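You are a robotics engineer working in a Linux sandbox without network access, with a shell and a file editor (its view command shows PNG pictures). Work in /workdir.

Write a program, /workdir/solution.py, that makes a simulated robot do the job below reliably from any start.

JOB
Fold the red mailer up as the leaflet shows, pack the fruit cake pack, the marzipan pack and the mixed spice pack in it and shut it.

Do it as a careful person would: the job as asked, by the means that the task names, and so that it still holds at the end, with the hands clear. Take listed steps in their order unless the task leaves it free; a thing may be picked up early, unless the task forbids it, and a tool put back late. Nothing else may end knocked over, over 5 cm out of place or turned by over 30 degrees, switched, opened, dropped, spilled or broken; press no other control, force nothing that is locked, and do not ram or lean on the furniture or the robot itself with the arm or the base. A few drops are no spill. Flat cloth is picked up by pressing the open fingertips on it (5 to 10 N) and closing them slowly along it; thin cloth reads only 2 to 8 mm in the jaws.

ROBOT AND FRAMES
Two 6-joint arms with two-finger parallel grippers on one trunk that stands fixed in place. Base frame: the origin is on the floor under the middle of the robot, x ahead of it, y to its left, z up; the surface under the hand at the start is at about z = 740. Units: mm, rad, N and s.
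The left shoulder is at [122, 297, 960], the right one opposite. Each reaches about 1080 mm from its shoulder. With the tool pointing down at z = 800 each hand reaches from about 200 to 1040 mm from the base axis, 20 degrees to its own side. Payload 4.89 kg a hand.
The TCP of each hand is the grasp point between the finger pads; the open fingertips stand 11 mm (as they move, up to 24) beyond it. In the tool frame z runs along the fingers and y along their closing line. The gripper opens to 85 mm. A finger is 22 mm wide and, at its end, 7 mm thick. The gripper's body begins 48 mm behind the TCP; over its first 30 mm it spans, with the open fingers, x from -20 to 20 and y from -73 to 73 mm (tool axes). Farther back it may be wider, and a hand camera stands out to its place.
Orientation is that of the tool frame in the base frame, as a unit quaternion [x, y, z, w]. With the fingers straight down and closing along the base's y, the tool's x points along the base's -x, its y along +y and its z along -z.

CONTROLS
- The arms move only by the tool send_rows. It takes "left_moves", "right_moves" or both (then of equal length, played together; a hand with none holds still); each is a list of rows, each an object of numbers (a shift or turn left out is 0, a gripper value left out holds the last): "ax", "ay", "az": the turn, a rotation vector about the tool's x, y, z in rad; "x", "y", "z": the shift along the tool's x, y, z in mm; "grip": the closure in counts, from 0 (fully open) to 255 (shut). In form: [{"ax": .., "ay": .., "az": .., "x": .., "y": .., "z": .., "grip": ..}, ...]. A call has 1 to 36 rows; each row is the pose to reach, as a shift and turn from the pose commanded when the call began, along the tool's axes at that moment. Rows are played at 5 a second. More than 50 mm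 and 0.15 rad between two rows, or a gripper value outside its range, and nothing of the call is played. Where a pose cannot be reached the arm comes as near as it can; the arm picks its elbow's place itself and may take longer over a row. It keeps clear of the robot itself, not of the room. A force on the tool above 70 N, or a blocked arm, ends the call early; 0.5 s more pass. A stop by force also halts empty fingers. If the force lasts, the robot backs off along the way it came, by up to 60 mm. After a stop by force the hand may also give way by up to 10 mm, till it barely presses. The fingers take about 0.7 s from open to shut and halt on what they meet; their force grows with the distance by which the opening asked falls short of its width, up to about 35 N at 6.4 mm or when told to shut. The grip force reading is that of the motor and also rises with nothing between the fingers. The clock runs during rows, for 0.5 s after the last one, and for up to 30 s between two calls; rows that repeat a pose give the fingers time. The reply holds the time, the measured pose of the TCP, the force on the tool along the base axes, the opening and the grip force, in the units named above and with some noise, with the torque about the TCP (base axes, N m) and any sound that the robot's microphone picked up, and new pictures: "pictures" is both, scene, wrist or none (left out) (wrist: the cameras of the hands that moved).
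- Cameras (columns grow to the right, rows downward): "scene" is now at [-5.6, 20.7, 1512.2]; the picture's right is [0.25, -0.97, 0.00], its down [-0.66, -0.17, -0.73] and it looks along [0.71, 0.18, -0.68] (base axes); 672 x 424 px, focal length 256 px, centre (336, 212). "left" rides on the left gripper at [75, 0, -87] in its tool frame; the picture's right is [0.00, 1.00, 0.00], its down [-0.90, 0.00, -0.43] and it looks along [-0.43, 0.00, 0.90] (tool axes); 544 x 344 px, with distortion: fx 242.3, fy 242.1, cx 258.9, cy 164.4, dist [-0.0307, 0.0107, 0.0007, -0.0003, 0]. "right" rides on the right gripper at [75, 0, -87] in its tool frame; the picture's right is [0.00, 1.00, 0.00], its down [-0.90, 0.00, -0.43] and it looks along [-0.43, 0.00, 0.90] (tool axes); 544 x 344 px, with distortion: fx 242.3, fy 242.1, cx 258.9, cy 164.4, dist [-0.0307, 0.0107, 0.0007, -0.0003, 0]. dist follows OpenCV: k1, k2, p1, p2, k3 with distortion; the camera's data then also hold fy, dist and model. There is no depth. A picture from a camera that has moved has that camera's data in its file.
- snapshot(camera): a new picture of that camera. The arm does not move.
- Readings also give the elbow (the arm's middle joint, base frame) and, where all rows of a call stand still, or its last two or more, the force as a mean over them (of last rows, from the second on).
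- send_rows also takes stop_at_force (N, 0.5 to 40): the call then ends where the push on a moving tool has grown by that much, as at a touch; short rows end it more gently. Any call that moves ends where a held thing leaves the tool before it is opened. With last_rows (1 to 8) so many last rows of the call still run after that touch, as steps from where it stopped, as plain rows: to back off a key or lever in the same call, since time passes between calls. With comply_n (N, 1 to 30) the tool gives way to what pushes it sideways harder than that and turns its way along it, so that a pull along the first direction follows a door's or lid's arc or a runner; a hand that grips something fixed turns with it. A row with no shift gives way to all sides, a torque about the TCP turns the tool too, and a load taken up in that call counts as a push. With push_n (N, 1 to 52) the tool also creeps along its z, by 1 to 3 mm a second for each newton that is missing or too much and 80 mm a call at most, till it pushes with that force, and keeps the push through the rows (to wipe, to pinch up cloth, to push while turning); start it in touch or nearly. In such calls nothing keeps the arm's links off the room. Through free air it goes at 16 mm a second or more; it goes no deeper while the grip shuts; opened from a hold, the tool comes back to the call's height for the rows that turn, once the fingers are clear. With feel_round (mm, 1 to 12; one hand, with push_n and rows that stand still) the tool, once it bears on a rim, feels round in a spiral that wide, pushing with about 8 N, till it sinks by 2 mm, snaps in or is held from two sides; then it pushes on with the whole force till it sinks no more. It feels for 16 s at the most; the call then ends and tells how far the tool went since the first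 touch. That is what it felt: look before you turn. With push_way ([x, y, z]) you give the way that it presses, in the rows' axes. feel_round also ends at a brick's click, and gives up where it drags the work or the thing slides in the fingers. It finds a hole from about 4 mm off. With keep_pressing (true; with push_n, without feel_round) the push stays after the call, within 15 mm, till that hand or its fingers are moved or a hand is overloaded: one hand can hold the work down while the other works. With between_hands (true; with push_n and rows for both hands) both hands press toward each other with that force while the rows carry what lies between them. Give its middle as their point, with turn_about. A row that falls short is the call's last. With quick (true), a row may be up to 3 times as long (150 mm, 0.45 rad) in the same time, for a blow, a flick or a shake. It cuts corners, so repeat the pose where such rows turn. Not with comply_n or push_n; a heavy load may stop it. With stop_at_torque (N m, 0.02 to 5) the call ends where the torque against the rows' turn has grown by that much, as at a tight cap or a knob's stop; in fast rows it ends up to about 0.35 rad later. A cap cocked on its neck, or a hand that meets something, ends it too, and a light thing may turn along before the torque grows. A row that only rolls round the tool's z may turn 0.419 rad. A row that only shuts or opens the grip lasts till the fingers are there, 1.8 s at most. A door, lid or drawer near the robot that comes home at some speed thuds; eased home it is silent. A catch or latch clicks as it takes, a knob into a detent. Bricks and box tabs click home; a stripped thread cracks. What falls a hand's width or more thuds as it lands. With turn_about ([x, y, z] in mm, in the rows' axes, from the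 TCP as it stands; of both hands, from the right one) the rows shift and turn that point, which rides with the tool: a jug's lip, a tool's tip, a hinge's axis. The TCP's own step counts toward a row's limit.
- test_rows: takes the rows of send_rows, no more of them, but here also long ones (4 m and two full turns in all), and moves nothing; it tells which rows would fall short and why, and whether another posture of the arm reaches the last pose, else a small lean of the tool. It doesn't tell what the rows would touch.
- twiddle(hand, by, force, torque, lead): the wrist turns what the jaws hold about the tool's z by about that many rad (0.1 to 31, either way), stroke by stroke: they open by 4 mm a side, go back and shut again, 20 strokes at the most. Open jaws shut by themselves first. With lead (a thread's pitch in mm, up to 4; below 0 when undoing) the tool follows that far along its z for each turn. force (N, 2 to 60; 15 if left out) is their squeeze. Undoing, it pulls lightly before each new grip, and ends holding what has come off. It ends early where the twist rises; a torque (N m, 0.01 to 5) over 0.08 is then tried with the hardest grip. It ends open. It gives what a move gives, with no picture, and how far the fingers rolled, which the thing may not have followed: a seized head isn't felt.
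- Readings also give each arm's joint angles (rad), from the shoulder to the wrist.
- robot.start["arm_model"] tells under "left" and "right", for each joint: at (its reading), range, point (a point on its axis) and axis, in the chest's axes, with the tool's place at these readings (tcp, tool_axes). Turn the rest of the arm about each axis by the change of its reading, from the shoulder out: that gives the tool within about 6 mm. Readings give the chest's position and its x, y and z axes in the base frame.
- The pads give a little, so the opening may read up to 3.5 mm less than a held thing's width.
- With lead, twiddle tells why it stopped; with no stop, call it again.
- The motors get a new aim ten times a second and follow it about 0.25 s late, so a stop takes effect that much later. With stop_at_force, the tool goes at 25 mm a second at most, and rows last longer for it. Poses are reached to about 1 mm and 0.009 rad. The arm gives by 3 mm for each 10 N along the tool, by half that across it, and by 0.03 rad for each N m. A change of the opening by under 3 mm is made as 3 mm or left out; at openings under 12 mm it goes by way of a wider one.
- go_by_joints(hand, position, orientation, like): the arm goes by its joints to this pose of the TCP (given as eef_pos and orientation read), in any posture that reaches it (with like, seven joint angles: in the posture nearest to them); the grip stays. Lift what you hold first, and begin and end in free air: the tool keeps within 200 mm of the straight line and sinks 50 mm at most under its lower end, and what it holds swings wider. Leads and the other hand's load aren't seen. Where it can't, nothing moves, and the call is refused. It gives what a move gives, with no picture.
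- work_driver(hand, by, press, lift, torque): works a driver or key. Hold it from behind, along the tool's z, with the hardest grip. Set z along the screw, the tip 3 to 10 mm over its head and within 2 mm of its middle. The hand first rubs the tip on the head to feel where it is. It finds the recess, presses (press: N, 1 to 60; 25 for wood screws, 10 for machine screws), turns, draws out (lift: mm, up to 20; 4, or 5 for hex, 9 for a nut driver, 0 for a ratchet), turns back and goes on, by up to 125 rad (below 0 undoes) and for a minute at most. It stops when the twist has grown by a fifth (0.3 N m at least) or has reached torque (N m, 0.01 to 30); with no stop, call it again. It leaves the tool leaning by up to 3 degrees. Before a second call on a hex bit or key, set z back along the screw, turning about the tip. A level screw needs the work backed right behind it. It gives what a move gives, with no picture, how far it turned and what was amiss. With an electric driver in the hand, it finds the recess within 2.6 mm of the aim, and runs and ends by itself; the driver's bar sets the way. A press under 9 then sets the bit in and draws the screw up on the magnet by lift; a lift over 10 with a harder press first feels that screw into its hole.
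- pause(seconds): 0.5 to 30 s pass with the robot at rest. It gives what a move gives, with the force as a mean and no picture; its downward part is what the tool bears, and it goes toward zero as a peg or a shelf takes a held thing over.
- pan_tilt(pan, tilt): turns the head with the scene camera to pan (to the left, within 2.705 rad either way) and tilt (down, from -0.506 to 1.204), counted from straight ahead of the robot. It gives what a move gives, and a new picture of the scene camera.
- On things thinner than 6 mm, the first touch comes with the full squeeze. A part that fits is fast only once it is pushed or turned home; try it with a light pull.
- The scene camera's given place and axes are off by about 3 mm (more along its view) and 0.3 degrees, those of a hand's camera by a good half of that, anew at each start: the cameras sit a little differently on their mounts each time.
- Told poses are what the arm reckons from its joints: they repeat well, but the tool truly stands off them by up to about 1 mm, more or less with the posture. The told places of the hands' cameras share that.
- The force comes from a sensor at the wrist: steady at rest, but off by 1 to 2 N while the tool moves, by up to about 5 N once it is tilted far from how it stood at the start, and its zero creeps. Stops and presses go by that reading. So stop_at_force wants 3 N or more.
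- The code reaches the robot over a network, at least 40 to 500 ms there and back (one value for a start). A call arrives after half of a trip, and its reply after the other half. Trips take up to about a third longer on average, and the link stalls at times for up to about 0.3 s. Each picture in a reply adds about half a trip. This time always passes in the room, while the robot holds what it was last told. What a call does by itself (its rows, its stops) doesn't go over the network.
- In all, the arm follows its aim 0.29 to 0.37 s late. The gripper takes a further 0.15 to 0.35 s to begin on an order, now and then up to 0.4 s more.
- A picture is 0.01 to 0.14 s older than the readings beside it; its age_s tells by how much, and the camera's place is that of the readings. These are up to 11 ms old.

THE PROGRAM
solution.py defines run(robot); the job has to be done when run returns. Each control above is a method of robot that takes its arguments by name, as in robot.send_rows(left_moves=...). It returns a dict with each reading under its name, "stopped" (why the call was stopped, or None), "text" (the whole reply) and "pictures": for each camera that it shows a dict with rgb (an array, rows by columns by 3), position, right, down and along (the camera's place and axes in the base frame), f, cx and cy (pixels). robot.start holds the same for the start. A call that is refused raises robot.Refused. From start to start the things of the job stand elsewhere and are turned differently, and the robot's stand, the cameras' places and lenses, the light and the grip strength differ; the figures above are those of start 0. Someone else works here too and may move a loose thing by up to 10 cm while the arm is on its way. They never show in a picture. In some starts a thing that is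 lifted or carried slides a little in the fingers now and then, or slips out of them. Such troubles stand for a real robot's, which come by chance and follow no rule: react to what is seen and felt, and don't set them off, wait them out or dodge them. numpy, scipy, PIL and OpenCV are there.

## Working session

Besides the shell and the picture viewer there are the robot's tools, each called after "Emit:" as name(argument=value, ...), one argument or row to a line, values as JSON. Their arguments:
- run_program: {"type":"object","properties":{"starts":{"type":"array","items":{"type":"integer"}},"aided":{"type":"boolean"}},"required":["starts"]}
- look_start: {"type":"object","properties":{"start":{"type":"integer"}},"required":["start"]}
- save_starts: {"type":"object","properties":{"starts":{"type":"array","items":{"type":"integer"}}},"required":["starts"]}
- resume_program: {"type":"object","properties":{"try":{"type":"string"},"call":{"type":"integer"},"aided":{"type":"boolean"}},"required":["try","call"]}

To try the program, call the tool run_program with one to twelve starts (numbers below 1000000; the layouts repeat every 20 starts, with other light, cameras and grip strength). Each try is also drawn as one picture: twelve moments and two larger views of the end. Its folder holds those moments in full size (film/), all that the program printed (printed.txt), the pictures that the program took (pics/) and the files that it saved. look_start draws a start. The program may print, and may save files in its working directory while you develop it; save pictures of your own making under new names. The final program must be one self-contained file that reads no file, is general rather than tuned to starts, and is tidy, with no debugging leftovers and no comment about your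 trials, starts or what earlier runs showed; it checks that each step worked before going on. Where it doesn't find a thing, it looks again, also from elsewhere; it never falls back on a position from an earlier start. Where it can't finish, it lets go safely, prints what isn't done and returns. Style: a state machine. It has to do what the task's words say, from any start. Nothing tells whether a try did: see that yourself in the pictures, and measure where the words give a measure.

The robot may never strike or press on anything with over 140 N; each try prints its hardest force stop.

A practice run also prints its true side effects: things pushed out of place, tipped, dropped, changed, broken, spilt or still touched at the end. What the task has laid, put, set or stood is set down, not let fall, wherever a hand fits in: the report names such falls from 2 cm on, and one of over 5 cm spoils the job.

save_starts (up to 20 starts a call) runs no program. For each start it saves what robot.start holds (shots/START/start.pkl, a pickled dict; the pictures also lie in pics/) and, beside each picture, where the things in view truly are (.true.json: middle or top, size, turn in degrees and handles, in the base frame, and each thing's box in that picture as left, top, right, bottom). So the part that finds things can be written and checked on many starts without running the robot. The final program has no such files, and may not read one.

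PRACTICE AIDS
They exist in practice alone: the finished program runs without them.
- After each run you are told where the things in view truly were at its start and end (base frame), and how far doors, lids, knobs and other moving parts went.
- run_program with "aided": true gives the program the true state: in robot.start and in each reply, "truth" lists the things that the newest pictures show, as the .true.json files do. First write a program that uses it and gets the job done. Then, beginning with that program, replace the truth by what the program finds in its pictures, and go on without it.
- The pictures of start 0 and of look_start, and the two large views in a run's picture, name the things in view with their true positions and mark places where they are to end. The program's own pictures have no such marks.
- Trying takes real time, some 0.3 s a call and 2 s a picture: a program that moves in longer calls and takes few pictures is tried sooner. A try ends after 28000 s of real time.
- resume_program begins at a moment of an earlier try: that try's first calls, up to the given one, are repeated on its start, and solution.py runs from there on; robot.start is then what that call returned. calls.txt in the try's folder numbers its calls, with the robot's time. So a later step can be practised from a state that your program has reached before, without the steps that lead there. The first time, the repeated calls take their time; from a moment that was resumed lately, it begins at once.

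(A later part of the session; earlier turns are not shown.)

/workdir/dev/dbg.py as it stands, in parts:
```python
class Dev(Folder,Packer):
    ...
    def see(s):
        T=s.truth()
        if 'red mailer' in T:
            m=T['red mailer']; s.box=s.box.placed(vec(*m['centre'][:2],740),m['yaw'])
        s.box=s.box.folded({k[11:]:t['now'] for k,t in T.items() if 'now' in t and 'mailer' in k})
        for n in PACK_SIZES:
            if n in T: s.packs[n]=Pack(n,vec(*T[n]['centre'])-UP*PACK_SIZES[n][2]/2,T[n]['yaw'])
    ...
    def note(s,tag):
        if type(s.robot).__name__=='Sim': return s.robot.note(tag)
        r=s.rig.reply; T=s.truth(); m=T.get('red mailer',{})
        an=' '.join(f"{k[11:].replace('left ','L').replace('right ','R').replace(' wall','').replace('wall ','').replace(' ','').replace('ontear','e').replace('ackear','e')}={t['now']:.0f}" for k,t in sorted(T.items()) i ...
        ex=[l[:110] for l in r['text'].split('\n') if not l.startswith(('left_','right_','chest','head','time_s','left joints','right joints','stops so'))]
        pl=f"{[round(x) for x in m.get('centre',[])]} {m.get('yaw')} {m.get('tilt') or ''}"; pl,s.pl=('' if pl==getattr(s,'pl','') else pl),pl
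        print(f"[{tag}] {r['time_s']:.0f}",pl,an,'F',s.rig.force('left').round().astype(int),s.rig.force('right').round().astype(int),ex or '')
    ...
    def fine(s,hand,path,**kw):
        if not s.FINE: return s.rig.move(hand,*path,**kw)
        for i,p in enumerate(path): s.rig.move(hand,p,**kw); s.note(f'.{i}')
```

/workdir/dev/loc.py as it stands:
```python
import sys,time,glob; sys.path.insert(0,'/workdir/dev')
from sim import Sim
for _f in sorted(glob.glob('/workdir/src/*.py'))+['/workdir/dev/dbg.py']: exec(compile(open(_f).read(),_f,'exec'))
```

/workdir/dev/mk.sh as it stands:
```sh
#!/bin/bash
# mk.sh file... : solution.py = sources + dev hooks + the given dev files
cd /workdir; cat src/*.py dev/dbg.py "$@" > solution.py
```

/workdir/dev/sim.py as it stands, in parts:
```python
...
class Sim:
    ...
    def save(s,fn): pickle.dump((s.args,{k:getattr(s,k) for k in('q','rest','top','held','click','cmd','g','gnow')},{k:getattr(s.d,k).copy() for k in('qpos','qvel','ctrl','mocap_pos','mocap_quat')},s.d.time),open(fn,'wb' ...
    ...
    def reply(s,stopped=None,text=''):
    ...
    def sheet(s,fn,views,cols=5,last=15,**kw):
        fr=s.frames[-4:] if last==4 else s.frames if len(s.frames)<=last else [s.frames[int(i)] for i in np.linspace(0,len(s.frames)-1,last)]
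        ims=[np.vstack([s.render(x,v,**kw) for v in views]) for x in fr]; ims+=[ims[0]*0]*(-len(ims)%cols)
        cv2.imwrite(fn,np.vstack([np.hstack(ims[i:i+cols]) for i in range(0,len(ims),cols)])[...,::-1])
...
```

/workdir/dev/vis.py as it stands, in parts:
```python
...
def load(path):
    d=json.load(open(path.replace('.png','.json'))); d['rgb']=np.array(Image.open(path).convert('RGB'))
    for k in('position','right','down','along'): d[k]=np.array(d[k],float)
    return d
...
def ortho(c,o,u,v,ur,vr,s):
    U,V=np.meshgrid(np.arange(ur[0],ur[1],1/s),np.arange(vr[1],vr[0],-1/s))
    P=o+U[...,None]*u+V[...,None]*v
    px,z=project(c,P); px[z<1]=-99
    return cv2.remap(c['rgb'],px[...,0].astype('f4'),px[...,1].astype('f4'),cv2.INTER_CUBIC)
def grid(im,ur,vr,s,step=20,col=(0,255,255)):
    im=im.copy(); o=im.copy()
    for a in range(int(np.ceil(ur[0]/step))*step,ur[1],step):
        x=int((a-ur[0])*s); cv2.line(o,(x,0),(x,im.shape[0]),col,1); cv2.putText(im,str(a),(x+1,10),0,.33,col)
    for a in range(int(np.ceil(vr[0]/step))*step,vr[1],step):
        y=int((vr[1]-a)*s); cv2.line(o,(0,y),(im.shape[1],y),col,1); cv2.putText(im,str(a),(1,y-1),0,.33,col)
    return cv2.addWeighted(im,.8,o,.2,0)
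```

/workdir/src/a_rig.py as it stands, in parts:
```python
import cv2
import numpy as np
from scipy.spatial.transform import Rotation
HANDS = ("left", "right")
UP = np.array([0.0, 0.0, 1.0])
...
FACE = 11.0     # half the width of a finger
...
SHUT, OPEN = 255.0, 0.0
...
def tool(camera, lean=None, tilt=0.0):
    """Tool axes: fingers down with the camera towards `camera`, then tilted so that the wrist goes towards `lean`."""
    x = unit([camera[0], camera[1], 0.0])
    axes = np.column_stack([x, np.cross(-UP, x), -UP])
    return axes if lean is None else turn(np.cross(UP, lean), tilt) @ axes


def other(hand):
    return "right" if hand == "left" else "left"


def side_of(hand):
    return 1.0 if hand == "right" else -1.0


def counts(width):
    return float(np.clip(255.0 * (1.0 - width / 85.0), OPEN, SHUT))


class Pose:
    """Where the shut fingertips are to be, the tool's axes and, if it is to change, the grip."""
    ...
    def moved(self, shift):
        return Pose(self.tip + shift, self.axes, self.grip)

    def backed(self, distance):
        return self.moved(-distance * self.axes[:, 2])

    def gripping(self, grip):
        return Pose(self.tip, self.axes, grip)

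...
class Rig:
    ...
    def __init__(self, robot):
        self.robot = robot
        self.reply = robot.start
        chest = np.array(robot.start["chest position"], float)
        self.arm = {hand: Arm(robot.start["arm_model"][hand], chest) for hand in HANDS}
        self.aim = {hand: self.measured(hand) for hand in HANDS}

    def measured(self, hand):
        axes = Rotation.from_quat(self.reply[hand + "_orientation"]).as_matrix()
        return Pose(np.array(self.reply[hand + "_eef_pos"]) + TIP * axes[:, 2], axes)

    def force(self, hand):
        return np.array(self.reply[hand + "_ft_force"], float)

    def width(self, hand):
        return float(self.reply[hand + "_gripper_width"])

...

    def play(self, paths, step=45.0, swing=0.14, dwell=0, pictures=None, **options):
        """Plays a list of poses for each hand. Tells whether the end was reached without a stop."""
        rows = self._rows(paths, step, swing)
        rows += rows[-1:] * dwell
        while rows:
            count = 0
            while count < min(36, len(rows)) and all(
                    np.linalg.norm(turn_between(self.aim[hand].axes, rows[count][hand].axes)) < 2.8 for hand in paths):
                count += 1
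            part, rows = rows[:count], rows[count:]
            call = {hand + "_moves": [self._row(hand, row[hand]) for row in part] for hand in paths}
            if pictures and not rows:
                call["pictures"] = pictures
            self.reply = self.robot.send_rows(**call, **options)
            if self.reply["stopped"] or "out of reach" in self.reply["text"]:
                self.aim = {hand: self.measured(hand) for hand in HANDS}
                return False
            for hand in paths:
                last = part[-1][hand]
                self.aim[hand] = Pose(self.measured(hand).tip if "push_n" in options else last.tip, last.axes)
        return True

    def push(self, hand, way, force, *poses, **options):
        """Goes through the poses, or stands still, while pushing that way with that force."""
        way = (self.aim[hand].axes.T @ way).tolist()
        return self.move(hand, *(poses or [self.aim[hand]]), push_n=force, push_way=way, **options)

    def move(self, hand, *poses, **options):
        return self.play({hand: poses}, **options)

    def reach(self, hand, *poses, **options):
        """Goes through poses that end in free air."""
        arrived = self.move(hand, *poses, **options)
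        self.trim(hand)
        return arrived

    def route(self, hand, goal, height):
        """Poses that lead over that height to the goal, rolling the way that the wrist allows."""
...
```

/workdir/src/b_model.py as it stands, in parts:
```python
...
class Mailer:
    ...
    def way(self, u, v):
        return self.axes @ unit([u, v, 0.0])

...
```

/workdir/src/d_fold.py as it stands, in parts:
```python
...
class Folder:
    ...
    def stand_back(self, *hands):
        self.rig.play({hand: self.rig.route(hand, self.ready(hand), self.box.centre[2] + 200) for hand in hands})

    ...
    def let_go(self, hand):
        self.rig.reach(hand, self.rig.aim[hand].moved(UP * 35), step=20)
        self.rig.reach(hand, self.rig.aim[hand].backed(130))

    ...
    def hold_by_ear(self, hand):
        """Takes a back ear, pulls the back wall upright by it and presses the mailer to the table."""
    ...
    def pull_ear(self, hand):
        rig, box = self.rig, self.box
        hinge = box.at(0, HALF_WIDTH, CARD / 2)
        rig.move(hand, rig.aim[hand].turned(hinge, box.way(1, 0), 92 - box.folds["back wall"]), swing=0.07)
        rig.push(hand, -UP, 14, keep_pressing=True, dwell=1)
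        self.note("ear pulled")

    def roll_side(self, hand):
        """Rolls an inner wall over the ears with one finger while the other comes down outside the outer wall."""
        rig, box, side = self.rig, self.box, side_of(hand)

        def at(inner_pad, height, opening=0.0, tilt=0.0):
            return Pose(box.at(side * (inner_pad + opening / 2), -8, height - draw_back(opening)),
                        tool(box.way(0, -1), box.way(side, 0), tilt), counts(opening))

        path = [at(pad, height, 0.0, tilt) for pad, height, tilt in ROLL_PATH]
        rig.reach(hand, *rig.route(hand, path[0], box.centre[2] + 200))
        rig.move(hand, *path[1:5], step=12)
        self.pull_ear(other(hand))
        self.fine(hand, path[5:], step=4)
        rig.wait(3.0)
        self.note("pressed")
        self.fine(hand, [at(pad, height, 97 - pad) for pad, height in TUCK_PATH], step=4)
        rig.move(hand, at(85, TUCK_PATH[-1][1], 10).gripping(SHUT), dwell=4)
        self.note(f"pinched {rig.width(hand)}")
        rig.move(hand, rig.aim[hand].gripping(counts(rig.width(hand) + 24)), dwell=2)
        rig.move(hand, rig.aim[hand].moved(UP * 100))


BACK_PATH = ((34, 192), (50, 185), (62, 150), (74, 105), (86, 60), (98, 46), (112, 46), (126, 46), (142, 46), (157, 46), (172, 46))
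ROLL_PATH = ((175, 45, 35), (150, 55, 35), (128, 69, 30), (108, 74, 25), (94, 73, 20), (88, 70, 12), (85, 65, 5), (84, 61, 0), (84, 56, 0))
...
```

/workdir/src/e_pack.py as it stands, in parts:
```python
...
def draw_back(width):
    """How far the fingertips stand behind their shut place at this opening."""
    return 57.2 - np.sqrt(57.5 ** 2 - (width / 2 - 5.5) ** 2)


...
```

```bash
cd /workdir; cat > /tmp/a.py <<'E'
import sys,glob,json; sys.path.insert(0,'/workdir/dev')
from vis import *
a=np.radians(-70); u=np.array([np.cos(a),np.sin(a),0]); v=np.array([-u[1],u[0],0]); o=np.array([741,312,743.])
ims=[]
for f,ur in(('005',(-230,-70)),('013',(-230,-70))):
    c=load(f'runs/003_start3/pics/{f}_left.png'); im=ortho(c,o,u,v,ur,(-70,70),6); im=np.clip(im*1.4,0,255).astype('u1')
    ims.append(grid(im,ur,(-70,70),6,10))
Image.fromarray(np.hstack(ims)).save('v1.png')
E
python /tmp/a.py
```

```text
(no output)
```

View /workdir/v1.png

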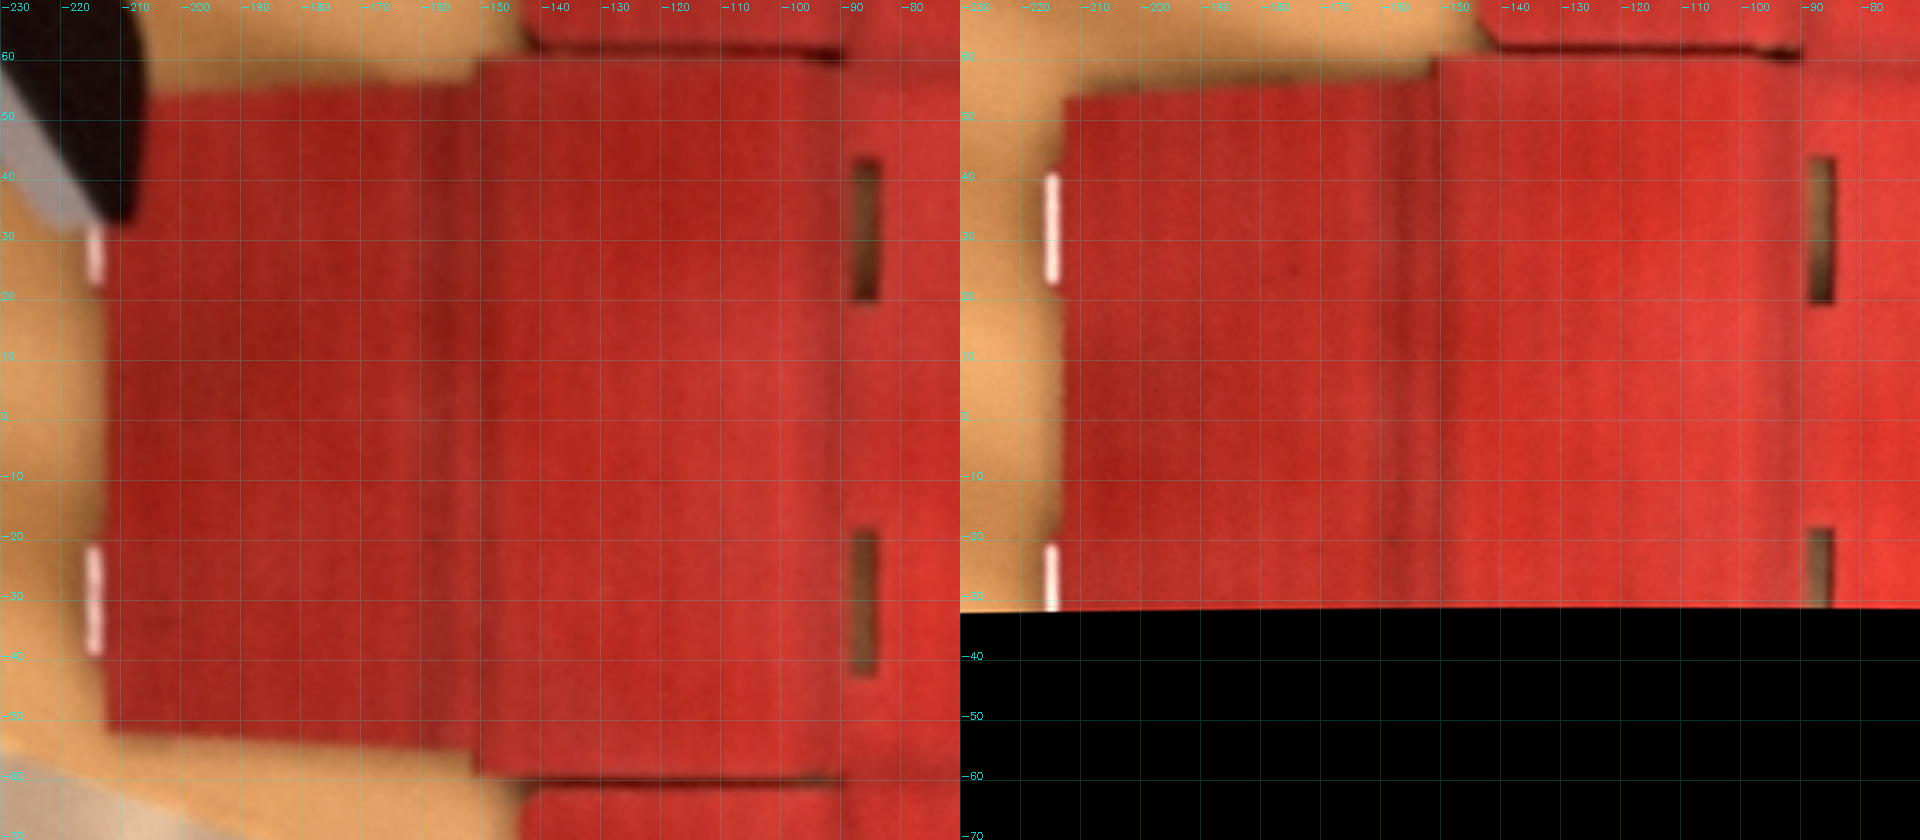

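```bash
cd /workdir
cat > dev/e23.py <<'E'
def run(robot):
    j=Dev(robot); rig=j.rig; j.see(); j.note('0'); box=j.box; f=box.way(0,-1)
    print([k for k in rig.reply if 'left' not in k and 'right' not in k])
    def at(inner,outer,height,v=30):
        o=outer-inner; ax=tool(f,f,40)
        return Pose(box.at(inner+o/2,v,height)+ax[:,2]*draw_back(o),ax,counts(o))
    def go(p,**k):
        for _ in range(4):
            if rig.move('right',p,**k): break
    def tell(tag,h='right'):
        m=box.axes.T@(rig.measured(h).tip-box.centre)
        j.note(f'{tag} w{rig.width(h)} u{m[0]:.1f} h{m[2]:.1f}')
    go(at(62,104,80)); go(at(62,102,30),step=12); go(at(68,98,25),step=6); tell('low')
    go(at(80,95,25).gripping(SHUT),dwell=4); tell('shut')
    for h in (18,12,8,4,0,-3,-6,-9):
        go(at(85,95,h).gripping(SHUT),dwell=1,step=3); tell(f'h{h}')
        if rig.force('right')[2]>45: break
    p=rig.aim['right']
    go(p.gripping(counts(13)),dwell=3); tell('eased')
    go(p.gripping(SHUT),dwell=3); tell('shut')
    go(rig.measured('right').moved(UP*2).gripping(SHUT),dwell=1); tell('relaxed')
    go(rig.aim['right'].gripping(counts(40)),dwell=3); tell('open')
E
dev/mk.sh dev/e23.py; tail -1 runs/038_start9/calls.txt
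```

```text
169 403.2 s send_rows
```

Emit:
resume_program(
  try="runs/038_start9",
  call=169,
  aided=true,
)

```text
start 9: the program ran to its end; ended at 427 s after 16 calls; force stops 0; side effects: gift box left back ear is still touched; picture: runs/039_start9/film.png
truly, at the start (base frame, mm): red mailer middle [774.0, 333.0, 741.0], turned 180.0 degrees; fruit cake pack middle [796.0, 608.0, 755.0], turned 11.0 degrees; red mailer inside top [774.0, 329.0, 743.0], turned 180.0 degrees; marzipan pack middle [631.0, 66.0, 749.0], turned 81.0 degrees; mixed spice pack middle [733.0, 4.0, 750.0], turned 159.0 degrees; red mailer right front ear middle [658.0, 420.0, 741.0], turned to -0.0 degrees (shut 90.0, open 0.0); red mailer right inner wall middle [587.0, 333.0, 741.0], turned to -0.0 degrees (shut 90.0, open 0.0); red mailer right wall top middle [619.0, 333.0, 741.0], turned to -0.0 degrees (shut 90.0, open 0.0); red mailer right lid wing middle [669.0, 157.0, 741.0], turned to 0.0 degrees (shut 90.0, open 0.0); red mailer right outer wall middle [651.0, 333.0, 741.0], turned to -0.0 degrees (shut 90.0, open 0.0); red mailer tuck flap middle [772.0, 75.0, 741.0], turned to -0.0 degrees (shut 90.0, open 0.0); red mailer lid middle [773.0, 158.0, 741.0], turned to -0.0 degrees (shut 90.0, open 0.0); red mailer right back ear middle [657.0, 246.0, 741.0], turned to 0.0 degrees (shut 90.0, open 0.0); red mailer front wall middle [774.0, 420.0, 741.0], turned to 0.0 degrees (shut 90.0, open 0.0)
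truly, at the end (base frame, mm): red mailer middle [695.0, 160.0, 741.0], turned -78.0 degrees; red mailer inside top [699.0, 161.0, 743.0], turned -78.0 degrees; red mailer right inner wall middle [713.0, 75.0, 772.0], turned to 97.5 degrees (shut 90.0, open 0.0); red mailer right outer wall middle [715.0, 69.0, 771.0], turned to 89.7 degrees (shut 90.0, open 0.0); red mailer left back ear middle [707.0, 254.0, 769.0], turned to 90.7 degrees (shut 90.0, open 0.0); red mailer right wall top middle [714.0, 72.0, 800.0], turned to 82.9 degrees (shut 90.0, open 0.0); red mailer left outer wall middle [671.0, 270.0, 763.0], turned to 48.5 degrees (shut 90.0, open 0.0); red mailer left wall top middle [666.0, 291.0, 788.0], turned to 2.5 degrees (shut 90.0, open 0.0); red mailer right front ear middle [681.0, 65.0, 770.0], turned to 89.5 degrees (shut 90.0, open 0.0); red mailer left front ear middle [643.0, 239.0, 770.0], turned to 93.7 degrees (shut 90.0, open 0.0); red mailer left inner wall middle [664.0, 302.0, 817.0], turned to 19.6 degrees (shut 90.0, open 0.0); red mailer left lid wing middle [749.0, 278.0, 855.0], turned to 0.0 degrees (shut 90.0, open 0.0); red mailer back wall middle [752.0, 172.0, 771.0], turned to 91.4 degrees (shut 90.0, open 0.0); red mailer right lid wing middle [786.0, 75.0, 857.0], turned to 19.7 degrees (shut 90.0, open 0.0); red mailer front wall middle [636.0, 147.0, 770.0], turned to 88.0 degrees (shut 90.0, open 0.0); red mailer lid middle [770.0, 177.0, 853.0], turned to -21.4 degrees (shut 90.0, open 0.0)
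truly, parts that move: red mailer right front ear turns from 90 (shut) to 0 (open) degrees: -0 at the start, -0 to 89.6 on the way, 89.5 at the end; red mailer right inner wall turns from 90 (shut) to 0 (open) degrees: -0 at the start, -0 to 111.6 on the way, 97.5 at the end; red mailer right wall top turns from 90 (shut) to 0 (open) degrees: -0 at the start, -0 to 87.3 on the way, 82.9 at the end; red mailer right lid wing turns from 90 (shut) to 0 (open) degrees: 0 at the start, 0 to 19.7 on the way, 19.7 at the end; red mailer right outer wall turns from 90 (shut) to 0 (open) degrees: -0 at the start, -0 to 90 on the way, 89.7 at the end; red mailer tuck flap turns from 90 (shut) to 0 (open) degrees: -0 at the start, -0 to -0 on the way, -0 at the end; red mailer lid turns from 90 (shut) to 0 (open) degrees: -0 at the start, -21.6 to -0 on the way, -21.4 at the end; red mailer right back ear turns from 90 (shut) to 0 (open) degrees: 0 at the start, 0 to 0 on the way, 0 at the end
[0] 403 [695, 159, 741] -78.0  back=92 front=86 Lbe=90 Lfre=94 Linner=20 Louter=48 Ltop=2 lid=-22 Rfre=90 Rinner=87 Router=89 Rtop=70 F [ 0  1 13] [0 0 0] 
['stopped', 'text', 'time_s', 'chest position', 'chest axes', 'head pan, tilt', 'truth', 'pictures', 'arm_model']
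[low w30.4 u82.6 h24.6] 408   F [ 0  0 14] [-1  2  2] 
[shut w9.6 u89.6 h25.5] 410 [695, 160, 742] -78.0  Rinner=110 F [ 0  3 14] [ 0 -5  1] 
[h18 w9.3 u90.2 h24.4] 412 [695, 160, 741] -78.0   F [ 0  2 14] [-2  2 11] 
[h12 w9.3 u90.2 h24.4] 413   F [ 1  2 12] [-4 -1 21] 
[h8 w9.3 u90.1 h24.2] 414   F [ 2  2 12] [-4 -2 28] 
[h4 w9.6 u90.0 h21.4] 415   F [ 1  2 13] [-4 -1 31] 
[h0 w9.6 u90.1 h18.0] 417  Rinner=109 F [ 2  2 13] [-3  0 30] 
[h-3 w9.6 u90.0 h16.3] 418  Rinner=101 Rtop=80 F [ 2  2 12] [-4 -1 34] 
[h-6 w9.6 u89.9 h16.0] 419   F [ 2  2 12] [-4 -2 38] ['heard: click, click']
[h-9 w9.6 u90.0 h15.0] 420  Rinner=98 Rtop=82 F [ 2  2 12] [-4 -2 44] 
[eased w13.1 u90.1 h15.4] 422  front=88 F [-1  2 13] [0 2 4] 
[shut w9.6 u90.1 h15.4] 424   F [ 0  2 13] [-2  0  4] 
[relaxed w9.6 u90.3 h16.2] 425 [695, 160, 742] -78.0   F [-1  3 14] [0 2 0] 
[open w40.3 u89.9 h17.5] 427 [695, 160, 741] -78.0   F [ 0  2 13] [-1  1  2]
```

```bash
cd /workdir
python - <<'E'
import re
s=open('src/d_fold.py').read()
a=s.index('    def roll_side(self, hand):'); b=s.index('BACK_PATH = ')
s=s[:a]+'''    def straddle(self, hand, inner, outer, height):
        """Pose, leaning to the front, with the pads that far from the middle and their low corners that high."""
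        box, opening = self.box, outer - inner
        axes = tool(box.way(0, -1), box.way(0, -1), 40)
        corner = box.at(side_of(hand) * (inner + outer) / 2, 20, height)
        return Pose(corner - FACE * axes[:, 0] + axes[:, 2] * draw_back(opening), axes, counts(opening))

    def roll_side(self, hand, pull):
        """Rolls an inner wall over the ears with one finger while the other comes down outside the outer wall."""
        rig, box = self.rig, self.box
        path = [self.straddle(hand, *stage) for stage in ROLL_PATH]
        rig.reach(hand, *rig.route(hand, path[0], box.centre[2] + 170))
        rig.move(hand, *path[1:4], step=12)
        self.note("up")
        if pull:
            self.pull_ear(other(hand))
        self.fine(hand, path[4:], step=5, loose=True)
        rig.move(hand, self.straddle(hand, 86.5, 93.5, 18), dwell=3, loose=True)
        self.note(f"pinched {rig.width(hand)}")
        rig.push(hand, -UP, 48, dwell=6)
        self.note(f"pressed {rig.width(hand)} {rig.measured(hand).tip[2]:.1f}")
        rig.push(hand, -UP, 15, keep_pressing=True, dwell=1)

    def release(self, hand, opening):
        rig = self.rig
        rig.move(hand, rig.aim[hand].moved(UP * 2).gripping(counts(opening)), dwell=3, loose=True)
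        rig.reach(hand, rig.measured(hand).backed(30).moved(UP * 70), loose=True)


'''+s[b:]
s=re.sub(r'ROLL_PATH = .*\nTUCK_PATH = .*\n','''ROLL_PATH = ((180, 240, 86), (135, 195, 96), (100, 160, 102), (86, 146, 100), (70, 130, 90), (58, 118, 77), (52, 112, 63),
             (53, 110, 50), (57, 103, 39), (64, 98, 29), (72, 97, 22), (78, 96, 19))
''',s)
open('src/d_fold.py','w').write(s)
s=open('src/a_rig.py').read()
s=s.replace("def play(self, paths, step=45.0, swing=0.14, dwell=0, pictures=None, **options):","def play(self, paths, step=45.0, swing=0.14, dwell=0, pictures=None, loose=False, **options):")
s=s.replace('''        """Plays a list of poses for each hand. Tells whether the end was reached without a stop."""''','''        """Plays a list of poses for each hand. Tells whether the end was reached without a stop.

        With `loose`, card is expected to come and go between the fingers, and the move goes on after that.
        """''')
s=s.replace('''                self.aim = {hand: self.measured(hand) for hand in HANDS}
                return False
''','''                self.aim = {hand: self.measured(hand) for hand in HANDS}
                slip = re.search(r"stopped in row (\\d+).*held thing left", self.reply["text"])
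                if not (loose and slip):
                    return False
                rows = part[max(0, int(slip[1]) - 2):] + rows
                continue
''')
s=s.replace("import cv2\n","import re\n\nimport cv2\n")
open('src/a_rig.py','w').write(s)
E
cat > dev/t5.py <<'E'
exec(open('dev/loc.py').read())
rest={'front wall':86,'back wall':76,'lid':-17}
for h in HANDS: rest|={h+' front ear':93,h+' back ear':93,h+' outer wall':50,h+' inner wall':21}
s=Sim(9,(692,160),-79,rest=rest); j=Dev(s); j.stand_back('left','right'); j.see(); j.note('a'); s.frames=[]
j.hold_by_ear('left'); j.see(); j.FINE=True
j.roll_side('right',True); j.note('x'); j.release('left',28); j.see(); j.FINE=False; j.roll_side('left',False); j.release('left',36); j.release('right',36); j.note('end')
s.sheet('v1.png',[(0,1,-.3),(1,0,-.2)],cols=6,last=18,scale=.55,W=260,H=200,centre=(0,0,100))
E
python dev/t5.py | cut -c1-330; grep -h "stopped in row" runs/034_start9/printed.txt | head -2
```

```text
[a] t=3.7 [692.0, 160.0, 741.6] -79.0 tilt0 front=86 back=73 lid=-18 Rfrontear=93 Rbackear=93 Router=49 Rinner=21 Lfrontear=93 Lbackear=93 Louter=49 Linner=21 |  | Fmax 0 elbow 1.26  
[ear held] t=10.2 [694.2, 158.2, 741.7] -78.5 tilt0 front=86 back=75 lid=-18 Rfrontear=93 Rbackear=93 Router=49 Rinner=21 Lfrontear=93 Lbackear=90 Louter=49 Linner=21 | l_pad>Lbackear:37 | Fmax 6 elbow 1.47  
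[up] t=16.6 [686.1, 163.9, 743.8] -84.6 tilt1 front=86 back=81 lid=-17 Rfrontear=93 Rbackear=93 Router=84 Rtop=6 Rinner=29 Lfrontear=93 Lbackear=96 Louter=49 Linner=21 | l_pad>Lbackear:36 r_back>Rinnerwall:1 | Fmax 9 elbow 1.25  
[ear pulled] t=19.3 [684.3, 158.6, 741.0] -80.7 tilt0 front=86 back=92 lid=-17 Rfrontear=93 Rbackear=93 Router=84 Rtop=7 Rinner=30 Lfrontear=93 Lbackear=92 Louter=49 Linner=21 | l_pad>Lbackear:30 r_back>Rinnerwall:1 r_pad>Rinnerwall:2 | Fmax 22 elbow 1.69  
[.0] t=20.6 [684.6, 158.7, 741.3] -80.5 tilt0 front=86 back=92 lid=-17 Rfrontear=93 Rbackear=94 Router=91 Rtop=11 Rinner=37 Lfrontear=93 Lbackear=92 Louter=49 Linner=21 | r_back>Rinnerwall:1 l_pad>Lbackear:15 r_pad>Rinnerwall:3 | Fmax 11 elbow 1.51  
[.1] t=21.9 [684.2, 158.6, 741.3] -80.7 tilt0 front=86 back=92 lid=-17 Rfrontear=93 Rbackear=94 Router=91 Rtop=21 Rinner=51 Lfrontear=93 Lbackear=92 Louter=49 Linner=21 | r_pad>Rinnerwall:4 l_pad>Lbackear:24 | Fmax 15 elbow 1.48  
[.2] t=23.2 [684.4, 158.3, 741.3] -80.7 tilt0 front=86 back=92 lid=-17 Rfrontear=93 Rbackear=93 Router=90 Rtop=24 Rinner=70 Lfrontear=93 Lbackear=92 Louter=49 Linner=21 | r_pad>Rinnerwall:4 l_pad>Lbackear:17 | Fmax 11 elbow 1.47  
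[.3] t=24.3 [684.2, 158.3, 741.1] -80.7 tilt0 front=86 back=92 lid=-17 Rfrontear=93 Rbackear=93 Router=88 Rtop=22 Rinner=91 Lfrontear=93 Lbackear=92 Louter=49 Linner=21 | r_pad>Rinnerwall:4 l_pad>Lbackear:30 | Fmax 9 elbow 1.47  
[.4] t=25.2 [684.5, 158.1, 741.4] -80.5 tilt0 front=87 back=92 lid=-17 Rfrontear=92 Rbackear=91 Router=82 Rtop=21 Rinner=109 Lfrontear=93 Lbackear=91 Louter=49 Linner=21 | r_pad>Rinnerwall:3 l_pad>Lbackear:15 | Fmax 6 elbow 1.47  
[.5] t=26.1 [685.3, 157.7, 741.5] -80.2 tilt0 front=87 back=92 lid=-17 Rfrontear=91 Rbackear=90 Router=87 Rtop=21 Rinner=123 Lfrontear=93 Lbackear=91 Louter=49 Linner=21 | r_pad>Rinnerwall:3 l_pad>Lbackear:17 r_pad>Routerwall:2 r_pad>Rwalltop:1 | Fmax 7 elbow 1.47  
[.6] t=27.0 [685.9, 157.2, 741.4] -79.9 tilt0 front=86 back=92 lid=-17 Rfrontear=90 Rbackear=90 Router=90 Rtop=21 Rinner=135 Lfrontear=93 Lbackear=91 Louter=49 Linner=21 | r_pad>Rinnerwall:4 l_pad>Lbackear:14 r_pad>Routerwall:5 | Fmax 8 elbow 1.48  
[.7] t=27.7 [686.2, 157.0, 741.5] -79.7 tilt0 front=86 back=92 lid=-17 Rfrontear=90 Rbackear=90 Router=91 Rtop=23 Rinner=141 Lfrontear=93 Lbackear=91 Louter=49 Linner=21 | r_pad>Rinnerwall:4 l_pad>Lbackear:14 r_pad>Routerwall:6 | Fmax 7 elbow 1.49  
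[pinched 8.8] t=29.0 [687.1, 156.7, 741.6] -78.4 tilt0 front=86 back=91 lid=-17 Rfrontear=90 Rbackear=90 Router=90 Rtop=90 Rinner=90 Lfrontear=93 Lbackear=89 Louter=49 Linner=21 | r_pad>Rinnerwall:8 l_pad>Lbackear:27 r_pad>Routerwall:5 | Fmax 19 elbow 1.49  {'right': 27.879999999995427}
[pressed 8.6 752.5] t=32.2 [684.8, 156.3, 741.0] -78.1 tilt0 front=86 back=89 lid=-17 Rfrontear=90 Rbackear=90 Router=90 Rtop=90 Rinner=90 Lfrontear=93 Lbackear=89 Louter=49 Linner=21 | r_pad>Routerwall:10 r_pad>Rinnerwall:10 r_palm>Rwalltop:43 l_pad>Lbackear:16 | Fmax 49 elbow 1.48  {'right': 27.879999999995427}
[x] t=33.1 [684.8, 156.3, 741.2] -78.1 tilt0 front=86 back=89 lid=-17 Rfrontear=90 Rbackear=90 Router=90 Rtop=91 Rinner=90 Lfrontear=93 Lbackear=89 Louter=49 Linner=21 | r_pad>Routerwall:7 r_palm>Rwalltop:41 r_pad>Rinnerwall:9 l_pad>Lbackear:10 | Fmax 45 elbow 1.48  {'right': 27.879999999995427}
[up] t=39.7 [685.2, 156.6, 741.4] -78.2 tilt0 front=86 back=82 lid=-17 Rfrontear=90 Rbackear=90 Router=90 Rtop=90 Rinner=90 Lfrontear=93 Lbackear=93 Louter=86 Ltop=6 Linner=29 | l_pad>Lbackear:9 r_pad>Routerwall:6 r_palm>Rwalltop:15 r_pad>Rinnerwall:7 l_pad>Louterwall:2 l_back>Linnerwall:1 | Fmax 19 elbow 1.82  {'right': 27.8799
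[pinched 8.6] t=45.9 [684.4, 156.6, 741.3] -78.3 tilt0 front=86 back=83 lid=-17 Rfrontear=90 Rbackear=90 Router=90 Rtop=91 Rinner=90 Lfrontear=90 Lbackear=90 Louter=90 Ltop=90 Linner=90 | l_back>Linnerwall:1 r_pad>Routerwall:7 r_palm>Rwalltop:16 r_pad>Rinnerwall:8 l_pad>Linnerwall:7 l_pad>Louterwall:12 l_pad>Lwalltop:1 | Fmax 19
[pressed 8.6 752.5] t=49.1 [684.1, 156.4, 740.9] -78.1 tilt0 front=86 back=83 lid=-17 Rfrontear=90 Rbackear=90 Router=90 Rtop=90 Rinner=90 Lfrontear=90 Lbackear=90 Louter=90 Ltop=90 Linner=90 | l_pad>Louterwall:6 l_pad>Linnerwall:8 l_palm>Lwalltop:41 r_pad>Routerwall:5 r_palm>Rwalltop:19 r_pad>Rinnerwall:8 | Fmax 47 elbow 2.06  
[end] t=54.8 [683.6, 156.2, 741.6] -78.2 tilt0 front=86 back=83 lid=-17 Rfrontear=90 Rbackear=90 Router=90 Rtop=90 Rinner=90 Lfrontear=90 Lbackear=90 Louter=90 Ltop=90 Linner=90 | l_pad>Louterwall:7 l_palm>Lwalltop:40 l_pad>Linnerwall:8 r_pad>Routerwall:4 r_palm>Rwalltop:17 r_pad>Rinnerwall:7 | Fmax 46 elbow 1.49  {'right': 27.8
[.4] 357 [693, 161, 742] -78.0  Rinner=54 Router=89 Rtop=72 F [-1  3 14] [ 1 -3  1] ['stopped in row 2 (right hand): the held thing left the tool; the commanded pose is now the measured one']
[.5] 359 [693, 161, 741] -78.0  Rinner=70 F [ 0  3 14] [2 0 1] ['stopped in row 4 (right hand): the held thing left the tool; the commanded pose is now the measured one']
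```

```bash
cd /workdir; python - <<'E'
s=open('src/d_fold.py').read()
a=s.index('    def roll_side(self, hand, pull):'); b=s.index('    def release(')
s=s[:a]+'''    def roll_side(self, hand):
        """Rolls an inner wall over the ears with one finger while the other comes down outside the outer wall."""
        rig, box = self.rig, self.box
        path = [self.straddle(hand, *stage) for stage in ROLL_PATH]
        rig.reach(hand, *rig.route(hand, path[0], box.centre[2] + 170))
        rig.move(hand, *path[1:4], step=12)
        self.note("up")
        self.fine(hand, path[4:], step=5, loose=True)
        pinch = self.straddle(hand, 86.5, 93.5, 18)
        rig.move(hand, pinch.gripping(SHUT), dwell=3, loose=True)
        self.note(f"pinched {rig.width(hand)}")
        rig.move(hand, *[pinch.gripping(counts(14))] * 2, pinch, dwell=3, loose=True)
        self.note(f"eased {rig.width(hand)} {rig.reply[hand + '_finger_force']}")
        rig.push(hand, -UP, 48, dwell=6)
        self.note(f"pressed {rig.width(hand)} {rig.measured(hand).tip[2]:.1f}")
        rig.push(hand, -UP, 15, rig.aim[hand].gripping(SHUT), keep_pressing=True, dwell=3)

'''+s[b:]
open('src/d_fold.py','w').write(s)
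E
cat > dev/e24.py <<'E'
def run(robot):
    j=Dev(robot); rig=j.rig
    j.let_go('left'); j.see(); j.note('free')
    j.hold_by_ear('left'); j.pull_ear('left'); j.see()
    j.roll_side('right'); j.note('x')
    j.release('left',28); j.see(); j.note('rel')
    j.roll_side('left'); j.note('x'); j.release('left',36); j.release('right',36)
    j.stand_back('left','right'); j.note('x')
    rig.play({h:[rig.aim[h]] for h in HANDS},pictures='both')
E
dev/mk.sh dev/e24.py
```

```text
(no output)
```

Emit:
resume_program(
  try="runs/029_start9",
  call=122,
  aided=true,
)

```text
start 9: the program ran to its end; ended at 390 s after 30 calls; force stops 0; side effects: none; picture: runs/040_start9/film.png
truly, at the start (base frame, mm): red mailer middle [774.0, 333.0, 741.0], turned 180.0 degrees; fruit cake pack middle [796.0, 608.0, 755.0], turned 11.0 degrees; red mailer inside top [774.0, 329.0, 743.0], turned 180.0 degrees; marzipan pack middle [631.0, 66.0, 749.0], turned 81.0 degrees; mixed spice pack middle [733.0, 4.0, 750.0], turned 159.0 degrees; red mailer right front ear middle [658.0, 420.0, 741.0], turned to -0.0 degrees (shut 90.0, open 0.0); red mailer right inner wall middle [587.0, 333.0, 741.0], turned to -0.0 degrees (shut 90.0, open 0.0); red mailer right wall top middle [619.0, 333.0, 741.0], turned to -0.0 degrees (shut 90.0, open 0.0); red mailer right lid wing middle [669.0, 157.0, 741.0], turned to 0.0 degrees (shut 90.0, open 0.0); red mailer right outer wall middle [651.0, 333.0, 741.0], turned to -0.0 degrees (shut 90.0, open 0.0); red mailer tuck flap middle [772.0, 75.0, 741.0], turned to -0.0 degrees (shut 90.0, open 0.0); red mailer lid middle [773.0, 158.0, 741.0], turned to -0.0 degrees (shut 90.0, open 0.0); red mailer right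 back ear middle [657.0, 246.0, 741.0], turned to 0.0 degrees (shut 90.0, open 0.0); red mailer front wall middle [774.0, 420.0, 741.0], turned to 0.0 degrees (shut 90.0, open 0.0)
truly, at the end (base frame, mm): red mailer middle [693.0, 162.0, 741.0], turned -76.0 degrees; fruit cake pack middle [796.0, 608.0, 755.0], turned 11.0 degrees; red mailer inside top [697.0, 163.0, 743.0], turned -76.0 degrees; marzipan pack middle [650.0, -189.0, 749.0], turned 0.0 degrees; mixed spice pack middle [650.0, -259.0, 750.0], turned -180.0 degrees; red mailer left lid wing middle [743.0, 281.0, 855.0], turned to 0.0 degrees (shut 90.0, open 0.0); red mailer right lid wing middle [770.0, 95.0, 862.0], turned to 85.1 degrees (shut 90.0, open 0.0); red mailer right wall top middle [715.0, 75.0, 801.0], turned to 70.9 degrees (shut 90.0, open 0.0); red mailer left wall top middle [671.0, 250.0, 799.0], turned to 93.1 degrees (shut 90.0, open 0.0); red mailer right outer wall middle [716.0, 71.0, 771.0], turned to 89.8 degrees (shut 90.0, open 0.0); red mailer left outer wall middle [670.0, 253.0, 771.0], turned to 89.5 degrees (shut 90.0, open 0.0); red mailer right inner wall middle [714.0, 78.0, 773.0], turned to 108.0 degrees (shut 90.0, open 0.0); red mailer tuck flap middle [796.0, 188.0, 931.0], turned to -1.0 degrees (shut 90.0, open 0.0); red mailer right front ear middle [682.0, 66.0, 770.0], turned to 89.6 degrees (shut 90.0, open 0.0); red mailer left inner wall middle [672.0, 246.0, 771.0], turned to 86.2 degrees (shut 90.0, open 0.0); red mailer left front ear middle [638.0, 241.0, 770.0], turned to 89.6 degrees (shut 90.0, open 0.0)
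truly, parts that move: red mailer right front ear turns from 90 (shut) to 0 (open) degrees: -0 at the start, -0 to 91.5 on the way, 89.6 at the end; red mailer right inner wall turns from 90 (shut) to 0 (open) degrees: -0 at the start, -0 to 136.7 on the way, 108 at the end; red mailer right wall top turns from 90 (shut) to 0 (open) degrees: -0 at the start, -0 to 79.6 on the way, 70.9 at the end; red mailer right lid wing turns from 90 (shut) to 0 (open) degrees: 0 at the start, 0 to 85.1 on the way, 85.1 at the end; red mailer right outer wall turns from 90 (shut) to 0 (open) degrees: -0 at the start, -0 to 90.5 on the way, 89.8 at the end; red mailer tuck flap turns from 90 (shut) to 0 (open) degrees: -0 at the start, -1.1 to -0 on the way, -1 at the end; red mailer lid turns from 90 (shut) to 0 (open) degrees: -0 at the start, -31.3 to -0 on the way, -21.4 at the end; red mailer right back ear turns from 90 (shut) to 0 (open) degrees: 0 at the start, 0 to 92.2 on the way, 89.6 at the end
[free] 325 [695, 162, 741] -77.0  back=74 front=86 Lbe=94 Lfre=94 Linner=20 Louter=49 lid=-17 Rfre=92 Rinner=21 Router=51 F [ 0  2 -1] [0 0 0] 
[ear held] 333 [694, 160, 741] -77.0  Lbe=90 Rbe=92 F [0 0 0] [0 0 0] 
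[ear pulled] 336 [696, 160, 741] -76.0  back=92 F [-5  2 18] [0 0 0] 
[up] 340 [696, 160, 742] -76.0  lid=-31 Router=90 Rtop=2 F [-3  2 14] [ 0 -2  3] 
[pinched 15.4] 348 [696, 160, 741] -76.0  lid=-22 Rbe=90 Rinner=129 Rtop=40 F [-2  2 15] [-1  3  7] 
[eased 13.1 12.6] 351 [696, 159, 742] -76.0  Rinner=126 Rtop=47 F [-2  2 15] [ 1 -1  1] 
[pressed 11.2 754.7] 353 [696, 160, 741] -76.0  Rfre=90 Rinner=108 Rtop=70 F [ 1  3 14] [-4 -7 44] 
[x] 355  Rinner=111 F [-1  3 12] [-2 -6 16] 
[rel] 358 [694, 162, 742] -75.0  Louter=41 F [-1  1 -1] [0 2 7] 
[up] 362 [695, 161, 742] -76.0  Linner=25 Louter=87 F [-2  2 -1] [-5 -2 13] 
[pinched 9.6] 371 [693, 163, 742] -75.0  Lfre=90 Linner=114 Louter=90 F [-2  3 -2] [ 0  2 15] 
[eased 9.6 3.8] 374 [693, 163, 742] -76.0  Linner=116 F [-2  2 -1] [-1  1 15] 
[pressed 9.6 751.0] 376 [693, 163, 741] -76.0  Linner=86 F [-3  4 42] [-1  2 14] ['heard: click, click']
[x] 378   F [-1  5 16] [-2  1 17] 
[x] 389 [693, 162, 741] -76.0  Rinner=108 F [-1  2  0] [0 2 1]
```

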